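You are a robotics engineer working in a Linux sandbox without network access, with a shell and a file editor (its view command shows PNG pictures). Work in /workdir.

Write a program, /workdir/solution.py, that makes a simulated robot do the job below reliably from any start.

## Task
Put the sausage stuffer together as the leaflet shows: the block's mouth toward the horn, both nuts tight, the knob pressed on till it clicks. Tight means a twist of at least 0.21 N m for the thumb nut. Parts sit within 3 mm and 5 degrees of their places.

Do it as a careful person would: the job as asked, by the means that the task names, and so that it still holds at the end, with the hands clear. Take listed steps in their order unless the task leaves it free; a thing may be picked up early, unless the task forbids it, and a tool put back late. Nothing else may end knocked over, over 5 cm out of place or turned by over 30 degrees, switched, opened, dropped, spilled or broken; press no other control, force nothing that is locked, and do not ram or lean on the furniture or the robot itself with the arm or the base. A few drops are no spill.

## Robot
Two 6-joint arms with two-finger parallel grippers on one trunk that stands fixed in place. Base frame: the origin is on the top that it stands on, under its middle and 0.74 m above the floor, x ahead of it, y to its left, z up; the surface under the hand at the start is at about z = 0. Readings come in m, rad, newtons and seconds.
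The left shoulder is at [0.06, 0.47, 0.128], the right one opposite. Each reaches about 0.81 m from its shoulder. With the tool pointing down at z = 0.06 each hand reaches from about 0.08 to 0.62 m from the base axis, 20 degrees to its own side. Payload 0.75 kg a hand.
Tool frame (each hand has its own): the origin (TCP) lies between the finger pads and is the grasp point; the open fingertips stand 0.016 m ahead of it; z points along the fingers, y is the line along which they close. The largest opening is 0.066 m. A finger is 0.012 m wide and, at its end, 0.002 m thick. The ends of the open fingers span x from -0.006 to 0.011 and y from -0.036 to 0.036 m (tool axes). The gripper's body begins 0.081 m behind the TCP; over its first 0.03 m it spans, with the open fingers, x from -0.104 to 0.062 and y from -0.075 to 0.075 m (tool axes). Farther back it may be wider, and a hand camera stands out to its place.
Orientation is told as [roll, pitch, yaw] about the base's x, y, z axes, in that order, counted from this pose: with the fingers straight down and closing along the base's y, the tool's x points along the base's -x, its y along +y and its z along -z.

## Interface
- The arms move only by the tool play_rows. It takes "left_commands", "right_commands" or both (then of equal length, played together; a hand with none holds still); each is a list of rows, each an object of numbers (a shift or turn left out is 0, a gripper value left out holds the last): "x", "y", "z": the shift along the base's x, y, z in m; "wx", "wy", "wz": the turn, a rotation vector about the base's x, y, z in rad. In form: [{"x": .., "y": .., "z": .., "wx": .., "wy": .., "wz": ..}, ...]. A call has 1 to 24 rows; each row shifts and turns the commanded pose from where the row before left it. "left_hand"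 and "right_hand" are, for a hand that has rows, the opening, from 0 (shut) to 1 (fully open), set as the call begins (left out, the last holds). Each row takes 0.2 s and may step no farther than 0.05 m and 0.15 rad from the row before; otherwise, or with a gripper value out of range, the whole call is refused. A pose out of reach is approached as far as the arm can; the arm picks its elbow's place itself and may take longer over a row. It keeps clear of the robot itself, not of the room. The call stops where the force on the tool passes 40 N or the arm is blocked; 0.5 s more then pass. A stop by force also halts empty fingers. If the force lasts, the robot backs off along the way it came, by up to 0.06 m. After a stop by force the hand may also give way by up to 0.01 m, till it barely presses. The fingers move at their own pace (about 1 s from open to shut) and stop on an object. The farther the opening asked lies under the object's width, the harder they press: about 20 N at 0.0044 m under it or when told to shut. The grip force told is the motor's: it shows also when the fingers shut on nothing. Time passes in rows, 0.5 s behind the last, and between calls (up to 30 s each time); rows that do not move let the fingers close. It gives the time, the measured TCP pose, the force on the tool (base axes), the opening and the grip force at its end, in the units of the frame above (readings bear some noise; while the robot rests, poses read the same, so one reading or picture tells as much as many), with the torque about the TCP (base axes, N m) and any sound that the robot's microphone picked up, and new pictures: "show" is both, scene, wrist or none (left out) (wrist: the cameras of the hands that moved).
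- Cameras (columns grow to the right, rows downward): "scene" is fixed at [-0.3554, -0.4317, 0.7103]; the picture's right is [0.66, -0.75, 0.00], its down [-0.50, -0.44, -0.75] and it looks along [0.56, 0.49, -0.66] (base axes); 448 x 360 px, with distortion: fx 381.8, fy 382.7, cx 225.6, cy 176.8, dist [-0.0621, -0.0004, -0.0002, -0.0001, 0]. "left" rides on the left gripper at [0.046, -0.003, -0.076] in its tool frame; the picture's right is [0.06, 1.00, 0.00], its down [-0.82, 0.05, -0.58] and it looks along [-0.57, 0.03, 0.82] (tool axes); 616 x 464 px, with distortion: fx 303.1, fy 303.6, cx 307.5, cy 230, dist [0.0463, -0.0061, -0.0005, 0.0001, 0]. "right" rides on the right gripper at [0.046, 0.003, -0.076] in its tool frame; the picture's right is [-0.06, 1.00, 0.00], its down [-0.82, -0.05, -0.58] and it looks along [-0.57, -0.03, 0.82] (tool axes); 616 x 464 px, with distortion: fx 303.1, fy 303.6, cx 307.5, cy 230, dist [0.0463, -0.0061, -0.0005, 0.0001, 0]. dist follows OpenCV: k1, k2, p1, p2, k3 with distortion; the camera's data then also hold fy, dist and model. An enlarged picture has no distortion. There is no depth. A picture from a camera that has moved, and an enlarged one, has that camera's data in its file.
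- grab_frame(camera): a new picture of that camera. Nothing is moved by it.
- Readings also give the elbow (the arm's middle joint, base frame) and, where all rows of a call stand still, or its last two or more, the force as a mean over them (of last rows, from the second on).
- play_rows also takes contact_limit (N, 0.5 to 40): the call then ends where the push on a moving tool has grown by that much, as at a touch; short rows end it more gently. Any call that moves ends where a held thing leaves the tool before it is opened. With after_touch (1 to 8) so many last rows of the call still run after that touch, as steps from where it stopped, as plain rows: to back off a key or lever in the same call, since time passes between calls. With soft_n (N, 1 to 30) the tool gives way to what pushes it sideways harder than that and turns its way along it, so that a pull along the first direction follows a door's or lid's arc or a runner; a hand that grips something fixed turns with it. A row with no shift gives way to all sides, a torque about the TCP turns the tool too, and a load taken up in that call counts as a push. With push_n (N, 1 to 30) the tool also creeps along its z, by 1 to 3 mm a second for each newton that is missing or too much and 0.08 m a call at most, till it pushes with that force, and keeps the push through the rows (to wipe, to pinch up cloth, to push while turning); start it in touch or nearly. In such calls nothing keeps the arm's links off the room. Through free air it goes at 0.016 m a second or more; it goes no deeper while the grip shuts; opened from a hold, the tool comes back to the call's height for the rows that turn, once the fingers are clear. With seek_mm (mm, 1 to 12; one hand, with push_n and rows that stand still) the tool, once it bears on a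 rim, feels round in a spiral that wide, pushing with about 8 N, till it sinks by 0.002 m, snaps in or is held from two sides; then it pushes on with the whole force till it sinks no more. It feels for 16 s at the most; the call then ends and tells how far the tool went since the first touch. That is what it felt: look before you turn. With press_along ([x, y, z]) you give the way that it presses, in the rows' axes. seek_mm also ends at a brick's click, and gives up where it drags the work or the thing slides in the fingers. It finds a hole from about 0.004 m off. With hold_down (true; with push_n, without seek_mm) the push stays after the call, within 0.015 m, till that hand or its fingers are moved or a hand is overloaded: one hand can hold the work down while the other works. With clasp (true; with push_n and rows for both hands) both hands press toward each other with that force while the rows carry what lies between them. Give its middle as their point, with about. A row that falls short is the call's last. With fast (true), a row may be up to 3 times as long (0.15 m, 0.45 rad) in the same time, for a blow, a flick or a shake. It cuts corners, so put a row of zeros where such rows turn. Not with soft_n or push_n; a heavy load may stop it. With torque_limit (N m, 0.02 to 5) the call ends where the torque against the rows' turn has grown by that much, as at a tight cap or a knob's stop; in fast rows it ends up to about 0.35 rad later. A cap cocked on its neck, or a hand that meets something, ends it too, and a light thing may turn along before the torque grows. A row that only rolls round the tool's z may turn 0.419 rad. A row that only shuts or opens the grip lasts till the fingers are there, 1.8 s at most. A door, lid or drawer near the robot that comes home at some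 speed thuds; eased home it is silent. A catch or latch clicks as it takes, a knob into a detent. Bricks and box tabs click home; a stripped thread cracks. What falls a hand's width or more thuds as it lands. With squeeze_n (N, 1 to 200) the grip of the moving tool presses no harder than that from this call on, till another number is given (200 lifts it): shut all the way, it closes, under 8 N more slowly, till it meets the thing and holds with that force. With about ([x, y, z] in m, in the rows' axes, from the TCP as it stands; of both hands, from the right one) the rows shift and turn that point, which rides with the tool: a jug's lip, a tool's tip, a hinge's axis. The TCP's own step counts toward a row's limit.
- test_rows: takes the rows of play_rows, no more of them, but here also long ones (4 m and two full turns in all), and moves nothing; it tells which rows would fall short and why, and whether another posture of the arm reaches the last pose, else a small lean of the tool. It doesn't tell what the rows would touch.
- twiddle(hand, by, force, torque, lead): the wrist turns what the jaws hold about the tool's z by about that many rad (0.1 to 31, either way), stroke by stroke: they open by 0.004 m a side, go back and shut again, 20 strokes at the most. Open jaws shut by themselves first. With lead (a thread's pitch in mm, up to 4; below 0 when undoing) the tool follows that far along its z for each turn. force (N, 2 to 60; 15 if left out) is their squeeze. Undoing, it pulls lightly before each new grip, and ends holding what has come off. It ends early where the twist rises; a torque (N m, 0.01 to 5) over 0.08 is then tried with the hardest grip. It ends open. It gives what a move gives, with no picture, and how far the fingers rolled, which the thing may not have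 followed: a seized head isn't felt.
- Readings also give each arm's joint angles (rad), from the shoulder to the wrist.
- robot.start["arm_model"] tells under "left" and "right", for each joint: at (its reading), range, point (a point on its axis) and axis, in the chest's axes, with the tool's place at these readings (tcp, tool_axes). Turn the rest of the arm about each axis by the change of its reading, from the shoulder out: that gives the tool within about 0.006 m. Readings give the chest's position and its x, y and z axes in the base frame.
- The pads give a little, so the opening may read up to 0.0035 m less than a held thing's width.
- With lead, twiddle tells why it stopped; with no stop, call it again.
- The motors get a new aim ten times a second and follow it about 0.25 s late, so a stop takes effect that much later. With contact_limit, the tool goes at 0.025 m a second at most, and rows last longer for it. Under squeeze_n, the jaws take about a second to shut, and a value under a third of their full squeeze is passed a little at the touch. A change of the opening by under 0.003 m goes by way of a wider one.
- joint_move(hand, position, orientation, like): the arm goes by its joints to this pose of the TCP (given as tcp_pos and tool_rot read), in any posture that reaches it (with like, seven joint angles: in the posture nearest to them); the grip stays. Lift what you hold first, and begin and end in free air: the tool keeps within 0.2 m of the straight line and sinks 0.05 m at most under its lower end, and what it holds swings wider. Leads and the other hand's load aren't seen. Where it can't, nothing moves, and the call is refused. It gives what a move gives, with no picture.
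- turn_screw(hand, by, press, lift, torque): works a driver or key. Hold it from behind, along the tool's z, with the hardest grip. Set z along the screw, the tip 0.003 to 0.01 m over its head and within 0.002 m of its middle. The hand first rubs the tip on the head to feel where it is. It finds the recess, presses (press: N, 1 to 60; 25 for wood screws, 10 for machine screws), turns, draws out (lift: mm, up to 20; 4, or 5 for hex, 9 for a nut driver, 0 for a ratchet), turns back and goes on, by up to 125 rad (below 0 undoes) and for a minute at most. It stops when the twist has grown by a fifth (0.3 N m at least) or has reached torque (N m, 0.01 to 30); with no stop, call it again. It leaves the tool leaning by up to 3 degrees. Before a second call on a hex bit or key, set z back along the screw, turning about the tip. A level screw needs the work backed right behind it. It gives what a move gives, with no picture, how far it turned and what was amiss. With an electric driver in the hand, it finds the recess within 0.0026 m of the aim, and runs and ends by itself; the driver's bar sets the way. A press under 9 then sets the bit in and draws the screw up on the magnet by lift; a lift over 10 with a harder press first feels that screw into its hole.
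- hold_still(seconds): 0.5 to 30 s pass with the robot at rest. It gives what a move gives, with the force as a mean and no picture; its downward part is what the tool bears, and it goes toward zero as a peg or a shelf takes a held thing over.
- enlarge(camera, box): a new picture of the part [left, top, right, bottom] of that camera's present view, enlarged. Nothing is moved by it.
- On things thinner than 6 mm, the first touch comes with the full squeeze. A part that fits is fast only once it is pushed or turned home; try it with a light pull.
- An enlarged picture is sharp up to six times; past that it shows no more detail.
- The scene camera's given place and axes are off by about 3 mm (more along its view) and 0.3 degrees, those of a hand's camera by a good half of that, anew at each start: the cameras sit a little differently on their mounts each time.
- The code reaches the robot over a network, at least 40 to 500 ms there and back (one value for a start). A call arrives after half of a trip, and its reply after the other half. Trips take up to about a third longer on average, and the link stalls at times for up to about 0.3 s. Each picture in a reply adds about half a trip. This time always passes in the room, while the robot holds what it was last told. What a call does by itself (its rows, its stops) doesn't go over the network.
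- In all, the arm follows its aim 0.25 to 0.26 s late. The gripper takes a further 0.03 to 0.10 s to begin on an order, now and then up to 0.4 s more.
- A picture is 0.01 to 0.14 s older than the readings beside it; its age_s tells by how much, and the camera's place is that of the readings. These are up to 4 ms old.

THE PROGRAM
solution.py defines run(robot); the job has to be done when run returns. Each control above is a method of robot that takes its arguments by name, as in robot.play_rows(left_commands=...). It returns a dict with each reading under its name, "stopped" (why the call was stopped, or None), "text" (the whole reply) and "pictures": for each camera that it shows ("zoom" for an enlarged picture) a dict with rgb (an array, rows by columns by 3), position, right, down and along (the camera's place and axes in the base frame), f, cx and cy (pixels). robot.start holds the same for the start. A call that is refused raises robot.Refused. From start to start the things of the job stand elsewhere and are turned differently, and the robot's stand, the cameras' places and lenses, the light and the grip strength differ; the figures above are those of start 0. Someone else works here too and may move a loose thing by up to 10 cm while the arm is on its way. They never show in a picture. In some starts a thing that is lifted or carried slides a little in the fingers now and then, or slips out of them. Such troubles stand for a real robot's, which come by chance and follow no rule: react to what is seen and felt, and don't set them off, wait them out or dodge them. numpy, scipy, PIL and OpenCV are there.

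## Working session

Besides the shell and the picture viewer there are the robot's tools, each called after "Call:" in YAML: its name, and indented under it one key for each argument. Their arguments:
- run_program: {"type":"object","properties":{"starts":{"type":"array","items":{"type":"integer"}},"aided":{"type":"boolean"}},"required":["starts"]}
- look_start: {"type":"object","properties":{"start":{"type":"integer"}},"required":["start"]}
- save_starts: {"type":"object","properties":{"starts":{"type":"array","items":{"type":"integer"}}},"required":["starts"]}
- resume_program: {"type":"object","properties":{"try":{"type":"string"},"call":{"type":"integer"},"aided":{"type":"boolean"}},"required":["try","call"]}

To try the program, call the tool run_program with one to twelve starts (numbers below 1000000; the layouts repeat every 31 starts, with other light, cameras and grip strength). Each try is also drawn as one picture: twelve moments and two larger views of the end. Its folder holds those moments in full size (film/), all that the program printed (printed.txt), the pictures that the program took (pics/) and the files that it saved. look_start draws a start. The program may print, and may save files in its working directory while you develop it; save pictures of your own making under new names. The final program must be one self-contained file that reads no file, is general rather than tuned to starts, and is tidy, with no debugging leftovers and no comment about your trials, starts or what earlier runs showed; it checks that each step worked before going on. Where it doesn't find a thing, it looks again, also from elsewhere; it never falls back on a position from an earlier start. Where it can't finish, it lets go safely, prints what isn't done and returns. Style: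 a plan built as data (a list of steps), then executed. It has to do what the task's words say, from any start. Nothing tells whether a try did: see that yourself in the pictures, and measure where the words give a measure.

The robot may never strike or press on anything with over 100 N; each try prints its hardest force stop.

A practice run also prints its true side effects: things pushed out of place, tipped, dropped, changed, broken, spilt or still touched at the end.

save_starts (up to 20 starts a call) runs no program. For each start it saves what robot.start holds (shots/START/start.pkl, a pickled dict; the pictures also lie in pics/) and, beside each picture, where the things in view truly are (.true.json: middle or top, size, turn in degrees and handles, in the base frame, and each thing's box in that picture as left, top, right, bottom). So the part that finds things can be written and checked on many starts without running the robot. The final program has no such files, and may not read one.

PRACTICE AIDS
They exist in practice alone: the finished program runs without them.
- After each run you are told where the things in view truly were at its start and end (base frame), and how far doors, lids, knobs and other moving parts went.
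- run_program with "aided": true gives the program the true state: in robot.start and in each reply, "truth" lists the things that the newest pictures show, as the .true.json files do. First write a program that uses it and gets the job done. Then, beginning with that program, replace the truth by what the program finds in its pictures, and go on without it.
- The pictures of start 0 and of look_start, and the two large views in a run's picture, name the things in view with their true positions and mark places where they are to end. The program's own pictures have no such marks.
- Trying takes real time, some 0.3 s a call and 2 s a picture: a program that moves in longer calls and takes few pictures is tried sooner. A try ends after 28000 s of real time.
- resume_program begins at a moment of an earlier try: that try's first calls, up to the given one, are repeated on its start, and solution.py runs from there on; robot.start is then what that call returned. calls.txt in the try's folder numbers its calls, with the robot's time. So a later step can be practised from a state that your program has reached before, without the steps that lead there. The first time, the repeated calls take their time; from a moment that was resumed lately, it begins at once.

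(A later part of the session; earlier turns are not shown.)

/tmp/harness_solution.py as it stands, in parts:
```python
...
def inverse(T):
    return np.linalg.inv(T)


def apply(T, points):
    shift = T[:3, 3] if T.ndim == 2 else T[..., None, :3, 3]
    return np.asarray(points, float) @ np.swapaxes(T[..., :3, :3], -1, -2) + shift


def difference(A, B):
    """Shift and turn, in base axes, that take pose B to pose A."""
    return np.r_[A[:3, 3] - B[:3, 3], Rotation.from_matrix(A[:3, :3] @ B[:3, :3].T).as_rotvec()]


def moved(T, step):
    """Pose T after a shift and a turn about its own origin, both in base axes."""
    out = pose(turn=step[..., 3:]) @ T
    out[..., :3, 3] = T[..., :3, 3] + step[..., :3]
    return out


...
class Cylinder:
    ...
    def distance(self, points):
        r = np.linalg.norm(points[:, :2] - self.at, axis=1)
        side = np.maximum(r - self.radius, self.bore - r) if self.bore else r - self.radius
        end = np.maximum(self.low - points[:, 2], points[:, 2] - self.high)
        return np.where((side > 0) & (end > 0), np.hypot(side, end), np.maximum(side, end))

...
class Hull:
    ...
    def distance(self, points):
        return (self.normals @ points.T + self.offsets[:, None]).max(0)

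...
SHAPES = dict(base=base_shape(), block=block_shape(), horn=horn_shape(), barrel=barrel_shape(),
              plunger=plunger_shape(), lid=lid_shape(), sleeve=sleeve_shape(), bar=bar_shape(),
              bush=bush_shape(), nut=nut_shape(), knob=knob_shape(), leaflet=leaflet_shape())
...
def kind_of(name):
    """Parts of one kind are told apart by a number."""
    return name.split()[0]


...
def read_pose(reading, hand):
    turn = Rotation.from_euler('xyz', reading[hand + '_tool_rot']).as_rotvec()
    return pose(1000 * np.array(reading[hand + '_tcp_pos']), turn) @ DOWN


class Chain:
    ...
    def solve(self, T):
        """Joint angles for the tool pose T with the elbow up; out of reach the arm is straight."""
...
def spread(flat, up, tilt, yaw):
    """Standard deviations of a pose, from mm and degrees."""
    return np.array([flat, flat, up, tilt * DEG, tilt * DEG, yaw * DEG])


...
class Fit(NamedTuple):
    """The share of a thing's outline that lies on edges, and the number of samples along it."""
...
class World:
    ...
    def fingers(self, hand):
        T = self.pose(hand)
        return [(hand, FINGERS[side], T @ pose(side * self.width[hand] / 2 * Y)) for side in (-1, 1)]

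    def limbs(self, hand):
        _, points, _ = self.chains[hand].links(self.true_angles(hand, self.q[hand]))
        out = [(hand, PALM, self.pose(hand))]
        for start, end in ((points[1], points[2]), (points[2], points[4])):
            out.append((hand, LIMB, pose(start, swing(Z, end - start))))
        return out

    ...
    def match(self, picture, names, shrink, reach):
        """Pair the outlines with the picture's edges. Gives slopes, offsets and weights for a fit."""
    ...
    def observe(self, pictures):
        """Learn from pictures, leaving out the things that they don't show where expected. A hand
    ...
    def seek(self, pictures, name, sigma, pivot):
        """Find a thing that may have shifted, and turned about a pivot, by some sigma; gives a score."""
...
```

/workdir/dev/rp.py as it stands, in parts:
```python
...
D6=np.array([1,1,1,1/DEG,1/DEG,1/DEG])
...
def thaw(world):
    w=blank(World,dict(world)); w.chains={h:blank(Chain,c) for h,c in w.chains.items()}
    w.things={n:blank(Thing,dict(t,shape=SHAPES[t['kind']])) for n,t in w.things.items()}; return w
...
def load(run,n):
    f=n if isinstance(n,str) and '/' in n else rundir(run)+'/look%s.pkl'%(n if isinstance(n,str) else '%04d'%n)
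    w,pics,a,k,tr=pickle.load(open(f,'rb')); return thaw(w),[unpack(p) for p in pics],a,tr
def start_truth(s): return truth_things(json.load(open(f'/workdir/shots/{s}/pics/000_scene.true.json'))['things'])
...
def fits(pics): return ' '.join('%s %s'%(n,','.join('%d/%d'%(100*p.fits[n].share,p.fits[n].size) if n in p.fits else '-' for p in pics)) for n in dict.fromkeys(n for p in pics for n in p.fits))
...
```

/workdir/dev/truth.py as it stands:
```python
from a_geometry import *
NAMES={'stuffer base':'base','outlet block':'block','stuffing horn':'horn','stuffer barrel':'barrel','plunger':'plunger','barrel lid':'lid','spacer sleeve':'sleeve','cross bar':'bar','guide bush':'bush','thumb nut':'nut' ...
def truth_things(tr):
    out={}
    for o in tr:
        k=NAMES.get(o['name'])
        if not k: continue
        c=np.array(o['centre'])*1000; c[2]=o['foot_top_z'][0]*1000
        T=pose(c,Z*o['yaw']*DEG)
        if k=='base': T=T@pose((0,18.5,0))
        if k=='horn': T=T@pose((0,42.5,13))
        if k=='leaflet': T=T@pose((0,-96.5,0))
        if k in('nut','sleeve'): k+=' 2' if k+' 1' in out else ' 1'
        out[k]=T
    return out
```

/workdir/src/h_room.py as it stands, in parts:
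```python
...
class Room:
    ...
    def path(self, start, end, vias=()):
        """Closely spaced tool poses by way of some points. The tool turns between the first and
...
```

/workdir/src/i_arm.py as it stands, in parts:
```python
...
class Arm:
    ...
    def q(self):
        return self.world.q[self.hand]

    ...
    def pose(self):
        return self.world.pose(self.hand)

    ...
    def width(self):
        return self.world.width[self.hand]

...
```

```bash
cd /workdir/dev && cat > lf.py <<'E'
from rp import *
import re,collections
from multiprocessing import Pool
jobs=[]
for f in sorted(sum((glob.glob(f'/workdir/runs/{r}_*/printed.txt') for r in sys.argv[1:]),[])):
    state=None
    for l in open(f):
        if l.startswith('STEP'): name=l.split(None,3)[3].strip(); act=l.split()[2]; state=None
        if re.match(r' +grip \d+ 0 ',l) and act in('fit','press'): state='lift'
        if l.startswith('    look') and state: jobs.append((f.split('/')[-2],int(l.split()[1]),name)); state=None
def one(j):
    run,n,name=j; out=[]
    if not os.path.exists(f'/workdir/runs/{run}/look%04ds.pkl'%n): return
    for mode in (0,1):
        w,pics,a,tr=load('',f'/workdir/runs/{run}/look%04ds.pkl'%n); h=pics[0].camera; T=w.pose(name); pv=w.pose(h)[:3,3]
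        if mode: w.seek(pics,name,spread(.4,12,1,.5),pv)
        w.seek(pics,name,spread(1.5,1.5,3,2),pv); w.observe(pics)
        out.append((pics[0].fits.get(name,Fit()).share,apply(w.pose(name)@inverse(T),pv)-pv))
    return j,out
res=[r for r in Pool(2).map(one,jobs) if r]
by=collections.defaultdict(list)
for j,o in res: by[kind_of(j[2])].append((o[0][0],o[1][0],o[0][1][2],o[1][1][2]))
for k,v in by.items(): v=np.array(v); print(k,len(v),'share',(100*np.median(v[:,:2],0)).round(),'min',(100*v[:,:2].min(0)).round(),'dz med',np.median(v[:,2:],0),'p90 abs',np.percentile(abs(v[:,2:]),90,axis=0))
for j,o in res:
    if abs(o[1][1]).max()>3 or o[1][0]<o[0][0]-.12: print(j,'%.2f'%o[0][0],o[0][1],'%.2f'%o[1][0],o[1][1])
E
time python3 lf.py 026 027 034 039 2>&1 | tail -45
```

```text
('026_start37', 92, 'horn') 0.80 [-0.2 0.0 -0.6] 0.71 [-0.6 2.8 -3.6]
('026_start38', 102, 'horn') 0.70 [-0.0 0.0 -1.6] 0.64 [-0.1 0.3 -5.3]
('026_start38', 143, 'barrel') 0.35 [-3.9 0.6 -1.9] 0.83 [-1.2 1.5 -12.9]
('026_start43', 89, 'horn') 0.72 [-0.3 0.6 -1.9] 0.80 [-0.2 1.5 -3.3]
('026_start43', 262, 'sleeve 2') 0.69 [0.1 -0.1 -0.1] 0.54 [0.3 -0.4 2.3]
('026_start47', 84, 'horn') 0.70 [0.1 -0.0 -1.1] 0.62 [0.3 0.5 -4.7]
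('026_start47', 256, 'sleeve 2') 0.82 [0.2 1.5 1.2] 0.69 [1.3 0.7 4.4]
('027_start128', 91, 'horn') 0.69 [0.3 -0.5 -1.9] 0.70 [0.3 -0.5 -4.8]
('027_start227', 89, 'horn') 0.70 [0.7 0.0 -1.4] 0.72 [0.6 1.6 -6.3]
('027_start227', 256, 'sleeve 2') 0.80 [-0.2 0.6 1.8] 0.78 [-0.9 0.5 4.9]
('027_start259', 84, 'horn') 0.75 [-0.4 -0.2 -0.7] 0.72 [-0.4 0.5 -5.5]
('027_start259', 265, 'sleeve 2') 0.67 [0.2 -0.2 2.4] 0.58 [-0.1 -0.7 4.5]
('027_start292', 83, 'horn') 0.58 [0.7 -0.7 -1.1] 0.57 [1.3 2.9 -6.2]
('027_start324', 88, 'horn') 0.71 [-0.6 0.3 -0.8] 0.82 [-0.6 3.0 -4.8]
('027_start356', 59, 'block') 0.91 [-0.3 -1.4 0.0] 0.75 [-0.2 -0.8 -2.1]
('027_start356', 126, 'horn') 0.72 [-0.4 0.5 -1.5] 0.70 [-0.5 2.3 -4.5]
('027_start390', 88, 'horn') 0.85 [-0.5 0.3 -0.7] 0.72 [-0.2 2.0 -3.5]
('027_start62', 93, 'horn') 0.67 [0.1 -0.3 -1.4] 0.64 [0.2 0.1 -4.6]
('027_start63', 83, 'horn') 0.72 [-0.1 0.4 -2.2] 0.85 [-0.1 2.2 -4.8]
('027_start96', 101, 'horn') 0.71 [-0.8 0.2 -1.5] 0.66 [-0.6 0.7 -5.0]
('027_start96', 239, 'lid') 0.52 [-1.2 2.5 1.3] 0.46 [0.1 1.3 4.9]
('034_start163', 90, 'horn') 0.68 [0.1 -0.1 -2.6] 0.73 [0.2 1.8 -4.0]
('034_start407', 98, 'horn') 0.71 [0.3 -0.9 -1.0] 0.76 [0.1 0.7 -6.8]
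('034_start437', 88, 'horn') 0.76 [-0.3 0.6 -1.6] 0.59 [0.9 3.6 -6.5]
('034_start484', 89, 'horn') 0.77 [-0.7 -0.2 -1.0] 0.63 [-0.8 0.6 -5.5]
('034_start498', 88, 'horn') 0.74 [-0.1 -0.2 -1.0] 0.66 [0.0 0.3 -4.7]
('034_start539', 94, 'horn') 0.68 [-0.1 -0.3 -1.2] 0.73 [0.1 0.2 -4.7]
('034_start539', 263, 'sleeve 2') 0.66 [0.6 -0.3 0.3] 0.51 [0.8 -0.7 2.9]
('039_start405', 109, 'horn') 0.73 [0.2 -0.3 -2.1] 0.71 [-0.1 0.5 -7.0]
('039_start405', 175, 'plunger') 0.54 [0.7 0.6 1.6] 0.95 [0.4 1.1 -20.0]
('039_start415', 95, 'horn') 0.71 [-0.4 -0.1 -1.6] 0.78 [-0.1 1.6 -3.3]
('039_start434', 91, 'horn') 0.82 [0.0 -0.6 -0.5] 0.61 [0.1 -0.2 -4.2]
('039_start442', 88, 'horn') 0.69 [-0.2 -0.0 -1.2] 0.71 [-0.1 1.9 -3.1]
('039_start442', 262, 'sleeve 2') 0.70 [0.0 0.0 1.1] 0.57 [-0.1 0.1 1.5]
('039_start444', 275, 'sleeve 2') 0.77 [-0.2 0.5 1.4] 0.74 [-0.9 0.5 4.1]
('039_start448', 88, 'horn') 0.74 [-0.3 0.2 -1.3] 0.70 [-0.3 1.5 -3.2]
('039_start471', 89, 'horn') 0.77 [-0.3 0.3 -2.1] 0.70 [-0.0 0.6 -5.4]
('039_start471', 258, 'sleeve 2') 0.84 [0.1 0.2 1.5] 0.55 [0.0 1.1 5.0]
('039_start496', 132, 'horn') 0.79 [-0.7 -0.6 0.0] 0.65 [-0.9 0.1 -4.4]
('039_start508', 100, 'horn') 0.69 [-0.6 0.0 -1.1] 0.83 [-0.4 3.0 -5.1]
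('039_start508', 314, 'sleeve 2') 0.56 [0.1 0.5 0.4] 0.46 [-0.6 0.8 4.4]
('039_start511', 97, 'horn') 0.74 [0.6 -0.1 -1.4] 0.78 [0.7 2.6 -3.4]
('039_start511', 288, 'sleeve 2') 0.63 [-0.5 -0.2 1.7] 0.57 [-1.0 -1.0 4.5]
('039_start540', 95, 'horn') 0.65 [-0.4 -0.2 -0.9] 0.67 [-0.1 1.8 -3.1]
('039_start540', 660, 'knob') 0.71 [-0.1 -0.4 -6.2] 0.93 [-0.5 -0.1 -7.1]
real	4m23.018s
user	7m45.431s
sys	0m7.900s
```

```bash
cd /workdir/dev && cat > lgap.py <<'E'
"""least gap of hands/arms to the true leaflet along the commanded paths"""
from rp import *
for d in sorted(sum((glob.glob('/workdir/runs/%s*'%r) for r in sys.argv[1:]),[])):
    s=int(d.split('start')[-1]); L=start_truth(s%31)['leaflet']; sh=SHAPES['leaflet']
    w=thaw(pickle.load(open(sorted(glob.glob(d+'/cp*.pkl'))[-1],'rb'))[3]); log=pickle.load(open(d+'/log.pkl','rb')); out=[]; last=None
    for n,name,k,r in log:
        if name=='play_rows':
            h='left' if 'left_commands' in k else 'right'; T=read_pose(r,h); best=(99,)
            for row in k[h+'_commands'][::-1]:
                w.q[h]=w.chains[h].solve(T); w.width[h]=1000*r[h+'_grip_width']
                for i,(_,shape,U) in enumerate(w.limbs(h)+w.fingers(h)):
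                    best=min(best,(round(float(sh.distance(apply(inverse(L)@U,shape.skin)).min())),n,h,('palm','upper','fore','f','f')[i]))
                T=moved(T,-np.array([row[a] for a in ('x','y','z','wx','wy','wz')])*[1000,1000,1000,1,1,1])
            out.append(best)
    print(d[-12:],'leaflet err',(difference(w.pose('leaflet'),L)*D6)[[0,1,5]],sorted(out)[:3],flush=True)
E
python3 lgap.py 039 | sed "s/'//g"; head -12 ../runs/039_start434/printed.txt | cut -c1-150
```

```text
039_start405 leaflet err [9.3 8.4 0.4] [(45, 147, left, palm), (69, 14, right, palm), (74, 89, left, palm)]
039_start415 leaflet err [2.6 0.7 -0.5] [(47, 2, left, palm), (47, 262, right, palm), (47, 263, right, palm)]
039_start434 leaflet err [6.9 7.2 0.6] [(9, 255, right, palm), (10, 258, right, palm), (13, 266, right, palm)]
039_start442 leaflet err [2.7 1.2 0.4] [(32, 258, right, palm), (32, 260, right, palm), (35, 261, right, palm)]
039_start444 leaflet err [-0.5 1.4 0.5] [(12, 271, right, palm), (12, 273, right, palm), (16, 274, right, palm)]
039_start448 leaflet err [0.8 -2.7 -0.1] [(53, 68, left, palm), (55, 70, left, palm), (55, 71, left, palm)]
039_start471 leaflet err [-0.5 2.9 0.0] [(40, 66, left, palm), (40, 68, left, palm), (41, 69, left, palm)]
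039_start496 leaflet err [-3.1 -0.4 0.2] [(42, 2, left, palm), (66, 301, right, palm), (67, 303, right, palm)]
039_start508 leaflet err [1.4 0.2 0.4] [(27, 311, right, palm), (27, 312, right, palm), (29, 308, right, palm)]
039_start511 leaflet err [3.6 7.0 -0.2] [(74, 283, right, palm), (74, 285, right, palm), (74, 286, right, palm)]
039_start538 leaflet err [-2.3 0.2 -0.2] [(41, 130, left, palm), (61, 266, right, palm), (61, 268, right, palm)]
039_start540 leaflet err [0.7 -4.9 -0.9] [(60, 74, left, palm), (60, 76, left, palm), (61, 77, left, palm)]
STEP -1 survey table
    route left 40 gap 22.0 to [165.6 129.8 273.5] cpu 0.0
      follow 2 err [-0.3 -1.6 -3.3 -0.4 -0.5 -0.1] w 66.1
    look 4 s base 87/372[-6.5 0.0 -0.0 -0.0 -0.0 0.1]
    look 5 l base 91/234
    route left 22 gap 22.0 to [198.5 89.4 266.7] cpu 0.0
      follow 6 err [0.1 0.2 0.5 0.1 -0.1 -0.4] w 66.1
    look 7 s base 90/373[-1.0 -0.2 0.0 -0.0 -0.0 -0.0]
    look 8 l base 88/291
    route left 21 gap 22.0 to [196.0 147.3 271.5] cpu 0.0
      follow 9 err [0.9 -0.2 -0.0 0.2 -0.1 0.1] w 66.1
    look 10 s base 91/373
```

```bash
cd /workdir && ls && wc -l src/*.py && cat src/k_job.py
```

```text
dev
pics
runs
shots
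solution.py
src
src_old0
src_old1
src_old2
src_old3
src_old4
start0
    92 src/a_geometry.py
   206 src/b_shape.py
   204 src/c_parts.py
    88 src/d_picture.py
    65 src/e_chain.py
   387 src/f_world.py
   185 src/g_search.py
   230 src/h_room.py
   177 src/i_arm.py
   219 src/j_cell.py
   528 src/k_job.py
  2381 total
from j_cell import *
# ---------------------------------------------------------------------------------------------
# The plan
# ---------------------------------------------------------------------------------------------


class Mark(NamedTuple):
    """A place for a part's frame, as a point in the frame of another thing."""
    on: str
    point: tuple


class Step(NamedTuple):
    """A part goes down to its seat through gates: places where it must be true to enter. It is let
    go at one of the heights in slides above its seat."""
    action: str
    name: str
    hand: str = None
    seat: Mark = None
    gates: tuple = ()
    slides: tuple = (0,)


ROD, SADDLE = Mark('plunger', (0, 0, ROD_TOP)), Mark('base', (0, -24, 34))
BAR_HEIGHT, THREAD_START = 169.5, 189.3


def on_post(hand, z):
    return Mark('base', (POST if hand == 'right' else -POST, 0, z))


PLAN = [
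    Step('survey', 'table'),
    Step('shift', 'base', 'right'),
    Step('fit', 'block', 'left', Mark('base', (0, 0, PLATE)), (Mark('base', (0, 0, 42)), Mark('base', (0, 0, 21.5)))),
    Step('fit', 'horn', 'right', SADDLE, (Mark('base', (0, -25, 63)), Mark('base', (0, -24, 51)))),
    Step('fit', 'barrel', 'left', Mark('block', (0, 0, 33.7)), (Mark('block', (0, 0, 42)),)),
    Step('fit', 'plunger', 'left', Mark('barrel', (0, 0, 8)), (Mark('barrel', (0, 0, 100)),)),
    Step('fit', 'lid', 'left', Mark('barrel', (0, 0, 94)), (ROD, Mark('barrel', (0, 0, 100)))),
    Step('fit', 'sleeve 1', 'right', on_post('right', 109), (on_post('right', POST_TOP),), (0, 10, 20, 30, 40)),
    Step('fit', 'sleeve 2', 'right', on_post('left', 109), (on_post('left', POST_TOP),), (0, 10, 20, 30, 40)),
    Step('fit', 'bar', 'right', Mark('base', (0, 0, BAR_HEIGHT)), (ROD, Mark('base', (0, 0, POST_TOP)))),
    Step('fit', 'bush', 'right', Mark('bar', (0, 0, 1)), (ROD, Mark('bar', (0, 0, 12)))),
    Step('fit', 'nut 1', 'right', on_post('right', THREAD_START), (on_post('right', POST_TOP),)),
    Step('tighten', 'nut 1', 'right', on_post('right', BAR_HEIGHT + 12)),
    Step('fit', 'nut 2', 'right', on_post('left', THREAD_START), (on_post('left', POST_TOP),)),
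    Step('tighten', 'nut 2', 'left', on_post('left', BAR_HEIGHT + 12)),
    Step('press', 'knob', 'right', Mark('plunger', (0, 0, ROD_TOP - 16)), (ROD,)),
    Step('review', 'stuffer'),
]

# ---------------------------------------------------------------------------------------------
# Doing it
# ---------------------------------------------------------------------------------------------


class Job(Cell):
    HOVER = 12
    STROKE, PITCH, STRADDLE = 2.8, 1.25, 45
    # Torque readings include the wrist's friction and noise, so these lie well over 0.21 N m.
    TWIST, ENOUGH_TWIST = .37, .32

    def __init__(self, robot, plan):
        super().__init__(robot)
        self.plan, self.homes = plan, {}
        self.grasp, self.grasps, self.tried = None, [], []

    # Looking

    def place(self, mark, spin=0.):
        """The pose of a part at a mark: upright, and turned by spin from the base's heading."""
        T = self.world.pose('base') @ turned(Z, spin)
        T[:3, 3] = apply(self.world.pose(mark.on), mark.point)
        return T

    def watch(self, hand):
        """Park a hand so that it sees the stuffer from another side than the scene camera does."""
        if self.watching != hand:
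            target = apply(self.world.pose('base'), 150 * Z)
            scene = bearing(target - self.world.scene[:3, 3]) - self.outward(hand, target)
            side = self.world.chains[hand].side
            azimuth = min((-35, 35), key=lambda angle: abs(np.cos(side * angle * DEG - scene)))
            self.view(hand, target, 290, azimuth, 60, 0)
            self.world.observe([self.shoot(hand)])
            self.watching = hand

    def confirm(self, hand, name, doubt):
        """Take a fresh look at a thing, which somebody may have moved."""
        world, picture = self.world, self.shoot(hand)
        before = world.x.copy(), world.P.copy()
        sigma = doubt * spread(1, 1, 1, 1) if name in world.fallen else spread(doubt, .4, .2, doubt)
        world.seek([picture], name, sigma, world.middle(name))
        world.observe([picture])
        if picture.fits.get(name, Fit()).share < .45:
            world.x, world.P = before
            world.lose(name)
            raise Trouble(f'the {name} is no longer where it was')

    def inspect(self, hand, name, point, sigma, wide=True):
        """Measure a part, and what is around a point, with all three cameras; gives how well it fits."""
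        world = self.world
        pictures = [self.shoot(hand), self.shoot(OTHER[hand], point), self.shoot('scene', point)]
        stuffer = ['base'] + [other for other, thing in world.things.items() if thing.parent == 'base']
        before = world.x.copy(), world.P.copy()
        for other in stuffer:
            world.loosen(other, spread(.3, .02, .5 if other == 'plunger' else .02, .1))
        if wide:
            world.seek(pictures, name, sigma, world.pose(hand)[:3, 3] if world.held(hand) else world.middle(name))
        else:
            world.loosen(name, sigma)
        world.observe(pictures)
        share, around = share_of(pictures, [name]), share_of(pictures, set(stuffer) - {name}, unseen=1)
        if min(share, around) < .4:
            world.x, world.P = before
        if around < .4:
            raise Trouble('the stuffer is no longer where it was')
        return share

    def in_place(self, step):
        """Whether a part, as last measured, is within 3 mm and 5 degrees of its seat."""
        T, shape = inverse(self.place(step.seat)) @ self.world.pose(step.name), SHAPES[kind_of(step.name)]
        tilt = norm(swing(shape.axis, T[:3, :3] @ shape.axis))
        turn = wrap(bearing(T[:3, 1]) - np.pi / 2, shape.period) if shape.period else 0
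        return norm([*T[:2, 3], max(T[2, 3], 0)]) < 3 and max(tilt, abs(turn)) < 5 * DEG

    def survey(self, _):
        self.locate_base()
        for hand in HANDS:
            self.calibrate(hand)
            self.try_view(hand, self.side(hand) * [1, 1, 0], 330, *TOP_VIEWS[0])
        self.world.missing = {step.name: self.side(step.hand) for step in self.plan
                              if step.gates and step.name not in self.world.things}
        self.find()
        self.homes = {name: T for name, _, T in self.world.bodies()}

    def review(self, _):
        """With both hands clear, see that every part is still in its place."""
        for hand in HANDS:
            self.watch(hand)
        self.check_base()
        pictures = [self.shoot(camera, apply(self.world.pose('base'), 135 * Z), 140) for camera in self.lenses]
        self.world.observe(pictures)
        for step in {step.name: step for step in self.plan if step.seat}.values():
            if not self.in_place(step) or share_of(pictures, [step.name], unseen=1) < .3:
                raise Trouble(f'the {step.name} is not seen in its place')

    # Picking up and putting down

    def spots(self, step, tip, headings):
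        """The roomiest poses for a part on the boards and off their pegs, tipped by an angle and
        turned by some degrees from how it was laid out."""
        def room(T):
            skin = apply(T, shape.skin)
            return (norm(skin[:, None] - pegs).min() > 9) * min(
                other.distance(apply(inverse(U), skin)).min() for name, other, U in bodies if name != step.name)

        shape, bodies = SHAPES[kind_of(step.name)], self.world.bodies()
        pegs = [apply(T, 6 * Z) for name, T in self.homes.items() if kind_of(name) in PEGGED]
        places = [T[:3, 3] for name, T in self.homes.items()
                  if LOOKS[kind_of(name)].height == BOARD and self.nearest(T[:3, 3]) == step.hand]
        turns = np.array([turned(Z, bearing(self.homes[step.name][:3, 0]) + heading * DEG)
                          @ turned(X, tip * DEG) @ turned(Z, roll * DEG)
                          for heading in headings for roll in range(0, 360, 90 if tip and shape.period else 360)])
        goals = np.vstack([pose((a + b) / 2) @ turns @ pose(-shape.middle)
                           for a, b in itertools.combinations_with_replacement(places, 2)])
        goals = lifted(goals, BOARD - lowest(shape, goals))
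        gaps = np.array([room(T) for T in goals])
        return goals[np.argsort(-gaps)[:min(3 * len(turns) + 4, np.sum(gaps > 8))]]

    def choose(self, step):
        """The grasps for a part. At a rising penalty, it is held in an unusual way, or it is first
        stood up at a free spot, or laid on its side there."""
        world, name = self.world, step.name
        seats, poses = lifted(self.place(step.seat), step.slides), equivalents(kind_of(name), world.pose(name))
        around = range(0, 360, 45)
        if poses[0][2, 2] > .9:
            detours = [(150, self.spots(step, 0, [0]))]
        else:
            lying = self.spots(step, 90, around)
            detours = [(70, self.spots(step, 0, around if SHAPES[kind_of(name)].period else [0])),
                       (120, lying[lying[:, :3, 2] @ poses[0][:3, 2] < .3])]
        ways = [(0, seats, poses[0])] + [(*way, T) for way in [(40, seats)] + detours for T in poses]
        least, chosen = np.inf, None
        for penalty, goals, T in ways:
            if penalty < least and len(goals):
                top = (self.place(step.gates[0]) if goals is seats else goals[0])[2, 3] + self.HOVER
                cost, grasps = choose_grasps(world, step.hand, name, T, goals, top, penalty > 0, self.tried)
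                if cost < min(200, least - penalty):
                    world.put(name, T, np.zeros(6))
                    least, chosen = cost + penalty, grasps if goals is seats else [
                        grasp._replace(spot=goals[grasp.goal] @ turned(Z, grasp.spin)) for grasp in grasps]
        if not chosen:
            raise NoRoom(f'the {step.hand} hand has no room to handle the {name}')
        return chosen

    def approach(self, step):
        """Bring the open fingers in front of a part for a grasp that the arm can reach; gives that grasp."""
        arm = self.arms[step.hand]
        for _ in range(8):
            self.grasps = self.choose(step)
            self.tried.append(self.world.pose(step.name) @ self.grasps[0].tool)
            with contextlib.suppress(NoRoom):
                arm.travel(backed(self.tried[-1], 40), self.grasps[0].opening)
                if arm.can_reach(backed(self.tried[-1], -2)):
                    return self.grasps[0]
        raise NoRoom(f'the {step.hand} hand does not get at the {step.name}')

    def pick(self, step):
        """See that the loose things are where they were, and pick a part up."""
        world, arm, name = self.world, self.arms[step.hand], step.name
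        grip = GRIPS[kind_of(name)]
        self.check_loose(self.shoot('scene'), Fit(.2, 10))
        self.find()
        self.watch(OTHER[step.hand])
        world.floor = floor_under(world.things[name].shape, world.pose(name))
        grasp = self.approach(step)
        self.confirm(step.hand, name, 2)
        arm.slide(world.pose(name) @ grasp.tool)
        self.confirm(step.hand, name, .7)
        arm.settle(world.pose(name) @ grasp.tool, tolerance=.8, tries=3)
        T = world.pose(name)
        arm.grip(0)
        world.things[name].least_width = max(grip.width - 6, .3 * grip.width)
        if not world.things[name].least_width < arm.width < grip.width + 3:
            raise Trouble(f'the fingers missed the {name}')
        world.put(name, T, spread(.8, .5, 1, 1), step.hand)
        arm.slide(lifted(arm.pose, 24), 8)
        picture = self.shoot(step.hand)
        world.seek([picture], name, spread(1.5, 1.5, 3, 2), arm.pose[:3, 3])
        world.observe([picture])
        self.draw_out(step)

    def draw_out(self, step):
        """If the held part is on the stuffer, lift it straight up over its first gate."""
        arm, T = self.arms[step.hand], self.world.pose(step.name)
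        way = (self.place(step.gates[0]) - T)[:3, 3]
        if norm(way[:2]) < 20 and T[2, 2] > .9:
            arm.slide(lifted(arm.pose, way[2] + self.HOVER), 8)

    def holding_at(self, hand, T):
        """The tool pose that brings what the hand holds to pose T."""
        return T @ inverse(self.world.pose(self.world.held(hand))) @ self.world.pose(hand)

    def let_go(self, hand):
        arm, name = self.arms[hand], self.world.held(hand)
        arm.relax()
        self.world.put(name, self.world.pose(name), spread(.5, .5, .5, .5))
        arm.grip(GRIPS[kind_of(name)].width + 12)
        arm.slide(backed(arm.pose, 35))

    def set_down(self, hand, T):
        """Put the held part on the table with the tool at pose T; it is to be looked for anew."""
        name = self.world.held(hand)
        self.arms[hand].travel(lifted(T, 20))
        self.arms[hand].slide(T, 6)
        self.let_go(hand)
        self.world.lose(name, fallen=True)

    def shift(self, step):
        """If the horn would touch the robot's foot, slide the base away from it by the saddle."""
        def gap():
            return TRUNK.distance(apply(self.place(SADDLE), SHAPES['horn'].skin)).min()

        if gap() > 7:
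            return
        world, arm, opening = self.world, self.arms[step.hand], GRIPS['base'].opening
        tools = hold_styles('base', tight=False)
        tool = tools[Room(world, step.hand, opening).cost(world.pose('base') @ tools).argmin()]
        arm.travel(backed(world.pose('base') @ tool, 40), opening)
        self.check_base()
        arm.slide(world.pose('base') @ tool)
        arm.grip(0)
        way = arm.drag((13 - gap()) * world.pose('base')[:3, 1])
        world.put('base', pose(way * [1, 1, 0]) @ world.pose('base'), spread(2, .1, .05, 1))
        arm.grip(opening)
        arm.slide(backed(world.pose('base') @ tool, 40))
        self.check_base()
        if gap() < 7:
            raise Trouble('the base stands too near the robot')

    # Fitting

    def hover(self, hand, T, tolerance=.6):
        arm = self.arms[hand]
        origin = apply(inverse(arm.pose), self.world.pose(self.world.held(hand))[:3, 3])
        arm.settle(self.holding_at(hand, T), origin, tolerance)

    def lower(self, hand, T, push=6):
        """Lower the held part toward pose T in short steps; gives how far above it came to rest."""
        def above():
            return self.world.pose(name)[2, 3] - T[2, 3]

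        name, least = self.world.held(hand), 0
        while (height := above()) > 2:
            depth = max(min(height, 9), least)
            self.arms[hand].nudge(self.holding_at(hand, lifted(T, height - depth)), 2, free=False)
            stuck = above() > height - 1
            if stuck and depth >= push:
                break
            least = depth + 3 if stuck else 0
        return above()

    def enter(self, step, gate):
        """Pass a gate. Where the part lands on the rim, turn it a little to and fro, and then try
        the likeliest place not yet tried."""
        world, hand, name = self.world, step.hand, step.name
        turns = turned(Z, np.array([0, 2, -2] if SHAPES[kind_of(name)].period else [0]) * DEG)
        offsets = np.array(list(itertools.product(np.arange(-5, 5.1, .5), np.arange(-5, 5.1, .5), [0])))
        belief = np.exp(-.5 * (norm(offsets) / 1.2) ** 2) + .03 * np.exp(-.5 * (norm(offsets) / 3.5) ** 2)
        for attempt in range(9):
            if attempt % 3 == 2:
                self.hover(hand, lifted(self.place(gate, self.grasp.spin), 6), 2)
                self.inspect(hand, name, self.place(gate)[:3, 3], spread(1.5, 2, 2, 1))
            T = self.place(gate, self.grasp.spin)
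            trial = pose(offsets[belief.argmax()]) @ T
            self.hover(hand, lifted(trial, 3))
            if any(self.lower(hand, lifted(trial, -6) @ turn) < 3 for turn in turns):
                return
            missed = (world.pose(name)[:3, 3] - T[:3, 3]) * [1, 1, 0]
            belief *= 1 - .8 * np.exp(-(norm(offsets - missed) / 1.5) ** 4)
        raise Trouble(f'the {name} does not go in')

    def carry(self, step):
        """Take the held part over its first gate or its spot, in the best turn to which there is a
        way, and measure it there; tells whether that worked."""
        hand, name = step.hand, step.name
        self.check_base()
        self.watch(OTHER[hand])
        for grasp in self.grasps:
            goal = self.place(step.gates[0], grasp.spin) if grasp.spot is None else grasp.spot
            with contextlib.suppress(NoRoom):
                self.arms[hand].travel(self.holding_at(hand, lifted(goal, self.HOVER)))
                self.grasp = grasp
                return any(self.inspect(hand, name, goal[:3, 3] + 15 * Z, scale * spread(2, 3, 3, 2)) > .5
                           for scale in (1, 2, 4))
        return False

    def bring(self, step):
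        """Get a part over its first gate, putting it down for a new grasp as often as need be."""
        for _ in range(5):
            if not self.world.held(step.hand):
                self.pick(step)
            if not self.carry(step):
                self.set_down(step.hand, self.tried[-1])
            elif self.grasp.spot is not None:
                self.set_down(step.hand, self.holding_at(step.hand, self.grasp.spot))
            else:
                return
        raise Trouble(f'no grasp on the {step.name} serves')

    def insert(self, step):
        """Lower the held part through its gates, and work it down to its seat or to where it is
        to slide home."""
        spin, slide = self.grasp.spin, step.slides[self.grasp.goal]
        for gate in step.gates:
            if gate != step.gates[0]:
                self.lower(step.hand, lifted(self.place(gate, spin), 4), 11)
            self.enter(step, gate)
        beyond = 0 if slide else 4
        for wiggle in (0 * X, X, -X, Y, -Y):
            seat = pose(1.5 * wiggle + (slide - beyond) * Z) @ self.place(step.seat, spin)
            if self.lower(step.hand, seat, 6 + 5 * norm(wiggle)) < beyond + 2.5:
                break
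            self.inspect(step.hand, step.name, self.world.middle(step.name), spread(.5, 2, 1, 1))

    def release(self, step):
        """Let go of a part, and see that it sits in its place."""
        world, name = self.world, step.name
        self.let_go(step.hand)
        T = world.pose(name)
        world.put(name, lifted(T, self.place(step.seat)[2, 3] - T[2, 3]), np.zeros(6), 'base')
        for scale in (1, 3):
            seen = self.inspect(step.hand, name, world.middle(name), scale * spread(1, 1, 1, 1)) > .4
            if seen and self.in_place(step):
                return
        if not seen:
            world.lose(name, fallen=True)
        raise Trouble(f'the {name} is not in its place')

    def fit(self, step):
        if self.world.held(step.hand) or not self.in_place(step):
            self.bring(step)
            self.insert(step)
            self.release(step)

    def press(self, step):
        """Fit a part and push on it, ever harder, till it clicks."""
        arm = self.arms[step.hand]
        if 'snap' in arm.heard and not self.world.held(step.hand) and self.in_place(step):
            return
        self.bring(step)
        arm.heard = ''
        self.enter(step, step.gates[0])
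        self.lower(step.hand, self.place(step.seat, self.grasp.spin))
        for depth in range(5, 30, 3):
            arm.nudge(lifted(arm.pose, -depth), 2, free=False)
            if 'snap' in arm.heard:
                return self.release(step)
        raise Trouble(f'the {step.name} does not click')

    # Tightening

    def on_nut(self, step):
        """The tool pose on a nut's axis with the wrist wound back."""
        q = self.world.angles_for(step.hand, pose(self.world.pose(step.name)[:3, 3] + 20 * Z) @ DOWN)
        return self.world.tool(step.hand, np.r_[q[:5], -self.world.chains[step.hand].side * self.STROKE])

    def nut_gap(self, step):
        """Measure how far a nut stands above its seat."""
        for sigma, wide in ((spread(.3, 1, 1, 1), False), (spread(1, 4, 1, 1), True)):
            if self.inspect(step.hand, step.name, self.world.middle(step.name), sigma, wide) > .4:
                return self.world.pose(step.name)[2, 3] - self.place(step.seat)[2, 3]
        raise Trouble(f'the {step.name} is not seen on its post')

    def straddle(self, step):
        """Bring the open fingers down around a nut."""
        arm = self.arms[step.hand]
        self.check_base()
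        arm.travel(lifted(self.on_nut(step), 30), self.STRADDLE)
        self.nut_gap(step)
        arm.slide(self.on_nut(step))

    @contextlib.contextmanager
    def gripping(self, step):
        """Hold a nut with a grip centred by eye; gives its height above the seat."""
        arm, gap = self.arms[step.hand], self.nut_gap(step)
        arm.settle(self.on_nut(step), 12 * Z, .7)
        arm.relax()
        arm.grip(0)
        yield gap
        arm.relax()
        arm.grip(self.STRADDLE)

    def run_down(self, step):
        """Screw a nut down by strokes of the wrist till it resists."""
        world, arm = self.world, self.arms[step.hand]
        for _ in range(16):
            with self.gripping(step) as gap:
                snug = not arm.roll(self.STROKE, .4 if gap > 2.5 else .14, torque_limit=.12)
            if snug:
                return
            world.put(step.name, lifted(world.pose(step.name), -self.PITCH * self.STROKE / np.pi), np.zeros(6), 'base')
            if not arm.roll(-self.STROKE, torque_limit=.25):
                raise Trouble('the open fingers met something')
        raise Trouble(f'the {step.name} does not come down')

    def tighten(self, step):
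        """Run a nut down, and lock it from a new grip with a measured twist."""
        arm = self.arms[step.hand]
        self.watch(OTHER[step.hand])
        self.straddle(step)
        self.run_down(step)
        arm.slide(backed(arm.pose, 35))
        self.straddle(step)
        with self.gripping(step):
            twist = arm.twist(self.TWIST)
        arm.slide(backed(arm.pose, 35))
        self.check_base()
        if twist < self.ENOUGH_TWIST or self.nut_gap(step) > 2:
            raise Trouble(f'the {step.name} is not tight on the bar')

    # Troubles

    def get_clear(self, step):
        """Draw the working hand back, with what it holds, from where a trouble left it."""
        world, arm = self.world, self.arms[step.hand]
        arm.relax()
        if world.held(step.hand):
            return self.draw_out(step)
        arm.grip(max(arm.width, GRIPS[kind_of(step.name)].width + 12))
        if Room(world, step.hand).gaps(arm.pose[None], 20).min() < 20:
            arm.slide(backed(arm.pose, 30))

    def look_on_stuffer(self, step):
        """See whether a part that was lost over the stuffer has dropped to its seat or onto a gate."""
        world, name = self.world, step.name
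        for mark in (step.seat, *step.gates):
            world.put(name, self.place(mark), np.zeros(6), 'base', 'scene')
            if self.inspect(step.hand, name, world.middle(name), spread(2, 3, 3, 2)) > .65:
                del world.missing[name]
                return
            del world.things[name]

    def recover(self, step):
        """Get clear after a trouble, and find again what has gone missing."""
        with contextlib.suppress(Trouble):
            self.get_clear(step)
        self.watching = None
        self.check_base()
        if step.name in self.world.missing:
            self.look_on_stuffer(step)
        self.find()

    def perform(self, step):
        """Try a step several times, with the other hand if one has no room; tells whether it is done."""
        self.tried, hand = [], step.hand
        for attempt in range(6):
            try:
                if attempt and hand:
                    self.recover(step)
                step = step._replace(hand=hand)
                getattr(self, step.action)(step)
                return True
            except (Trouble, self.robot.Refused) as trouble:
                print(f'{step.action} {step.name}: {trouble}')
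                if hand and isinstance(trouble, NoRoom) and not self.world.held(hand):
                    hand = OTHER[hand]
        self.give_up(step)
        return False

    def give_up(self, step):
        """Put back what is in the hand, and take both hands away."""
        for hand in HANDS:
            with contextlib.suppress(Trouble, self.robot.Refused):
                if hand == step.hand:
                    self.get_clear(step)
                    if self.world.held(hand):
                        self.set_down(hand, self.tried[-1])
                self.park(hand)


def run(robot):
    job = Job(robot, PLAN)
    for index, step in enumerate(PLAN):
        if not job.perform(step):
            print('Not done: ' + '; '.join(f'{rest.action} {rest.name}' for rest in PLAN[index:]))
            return
    print('The stuffer is put together.')
```

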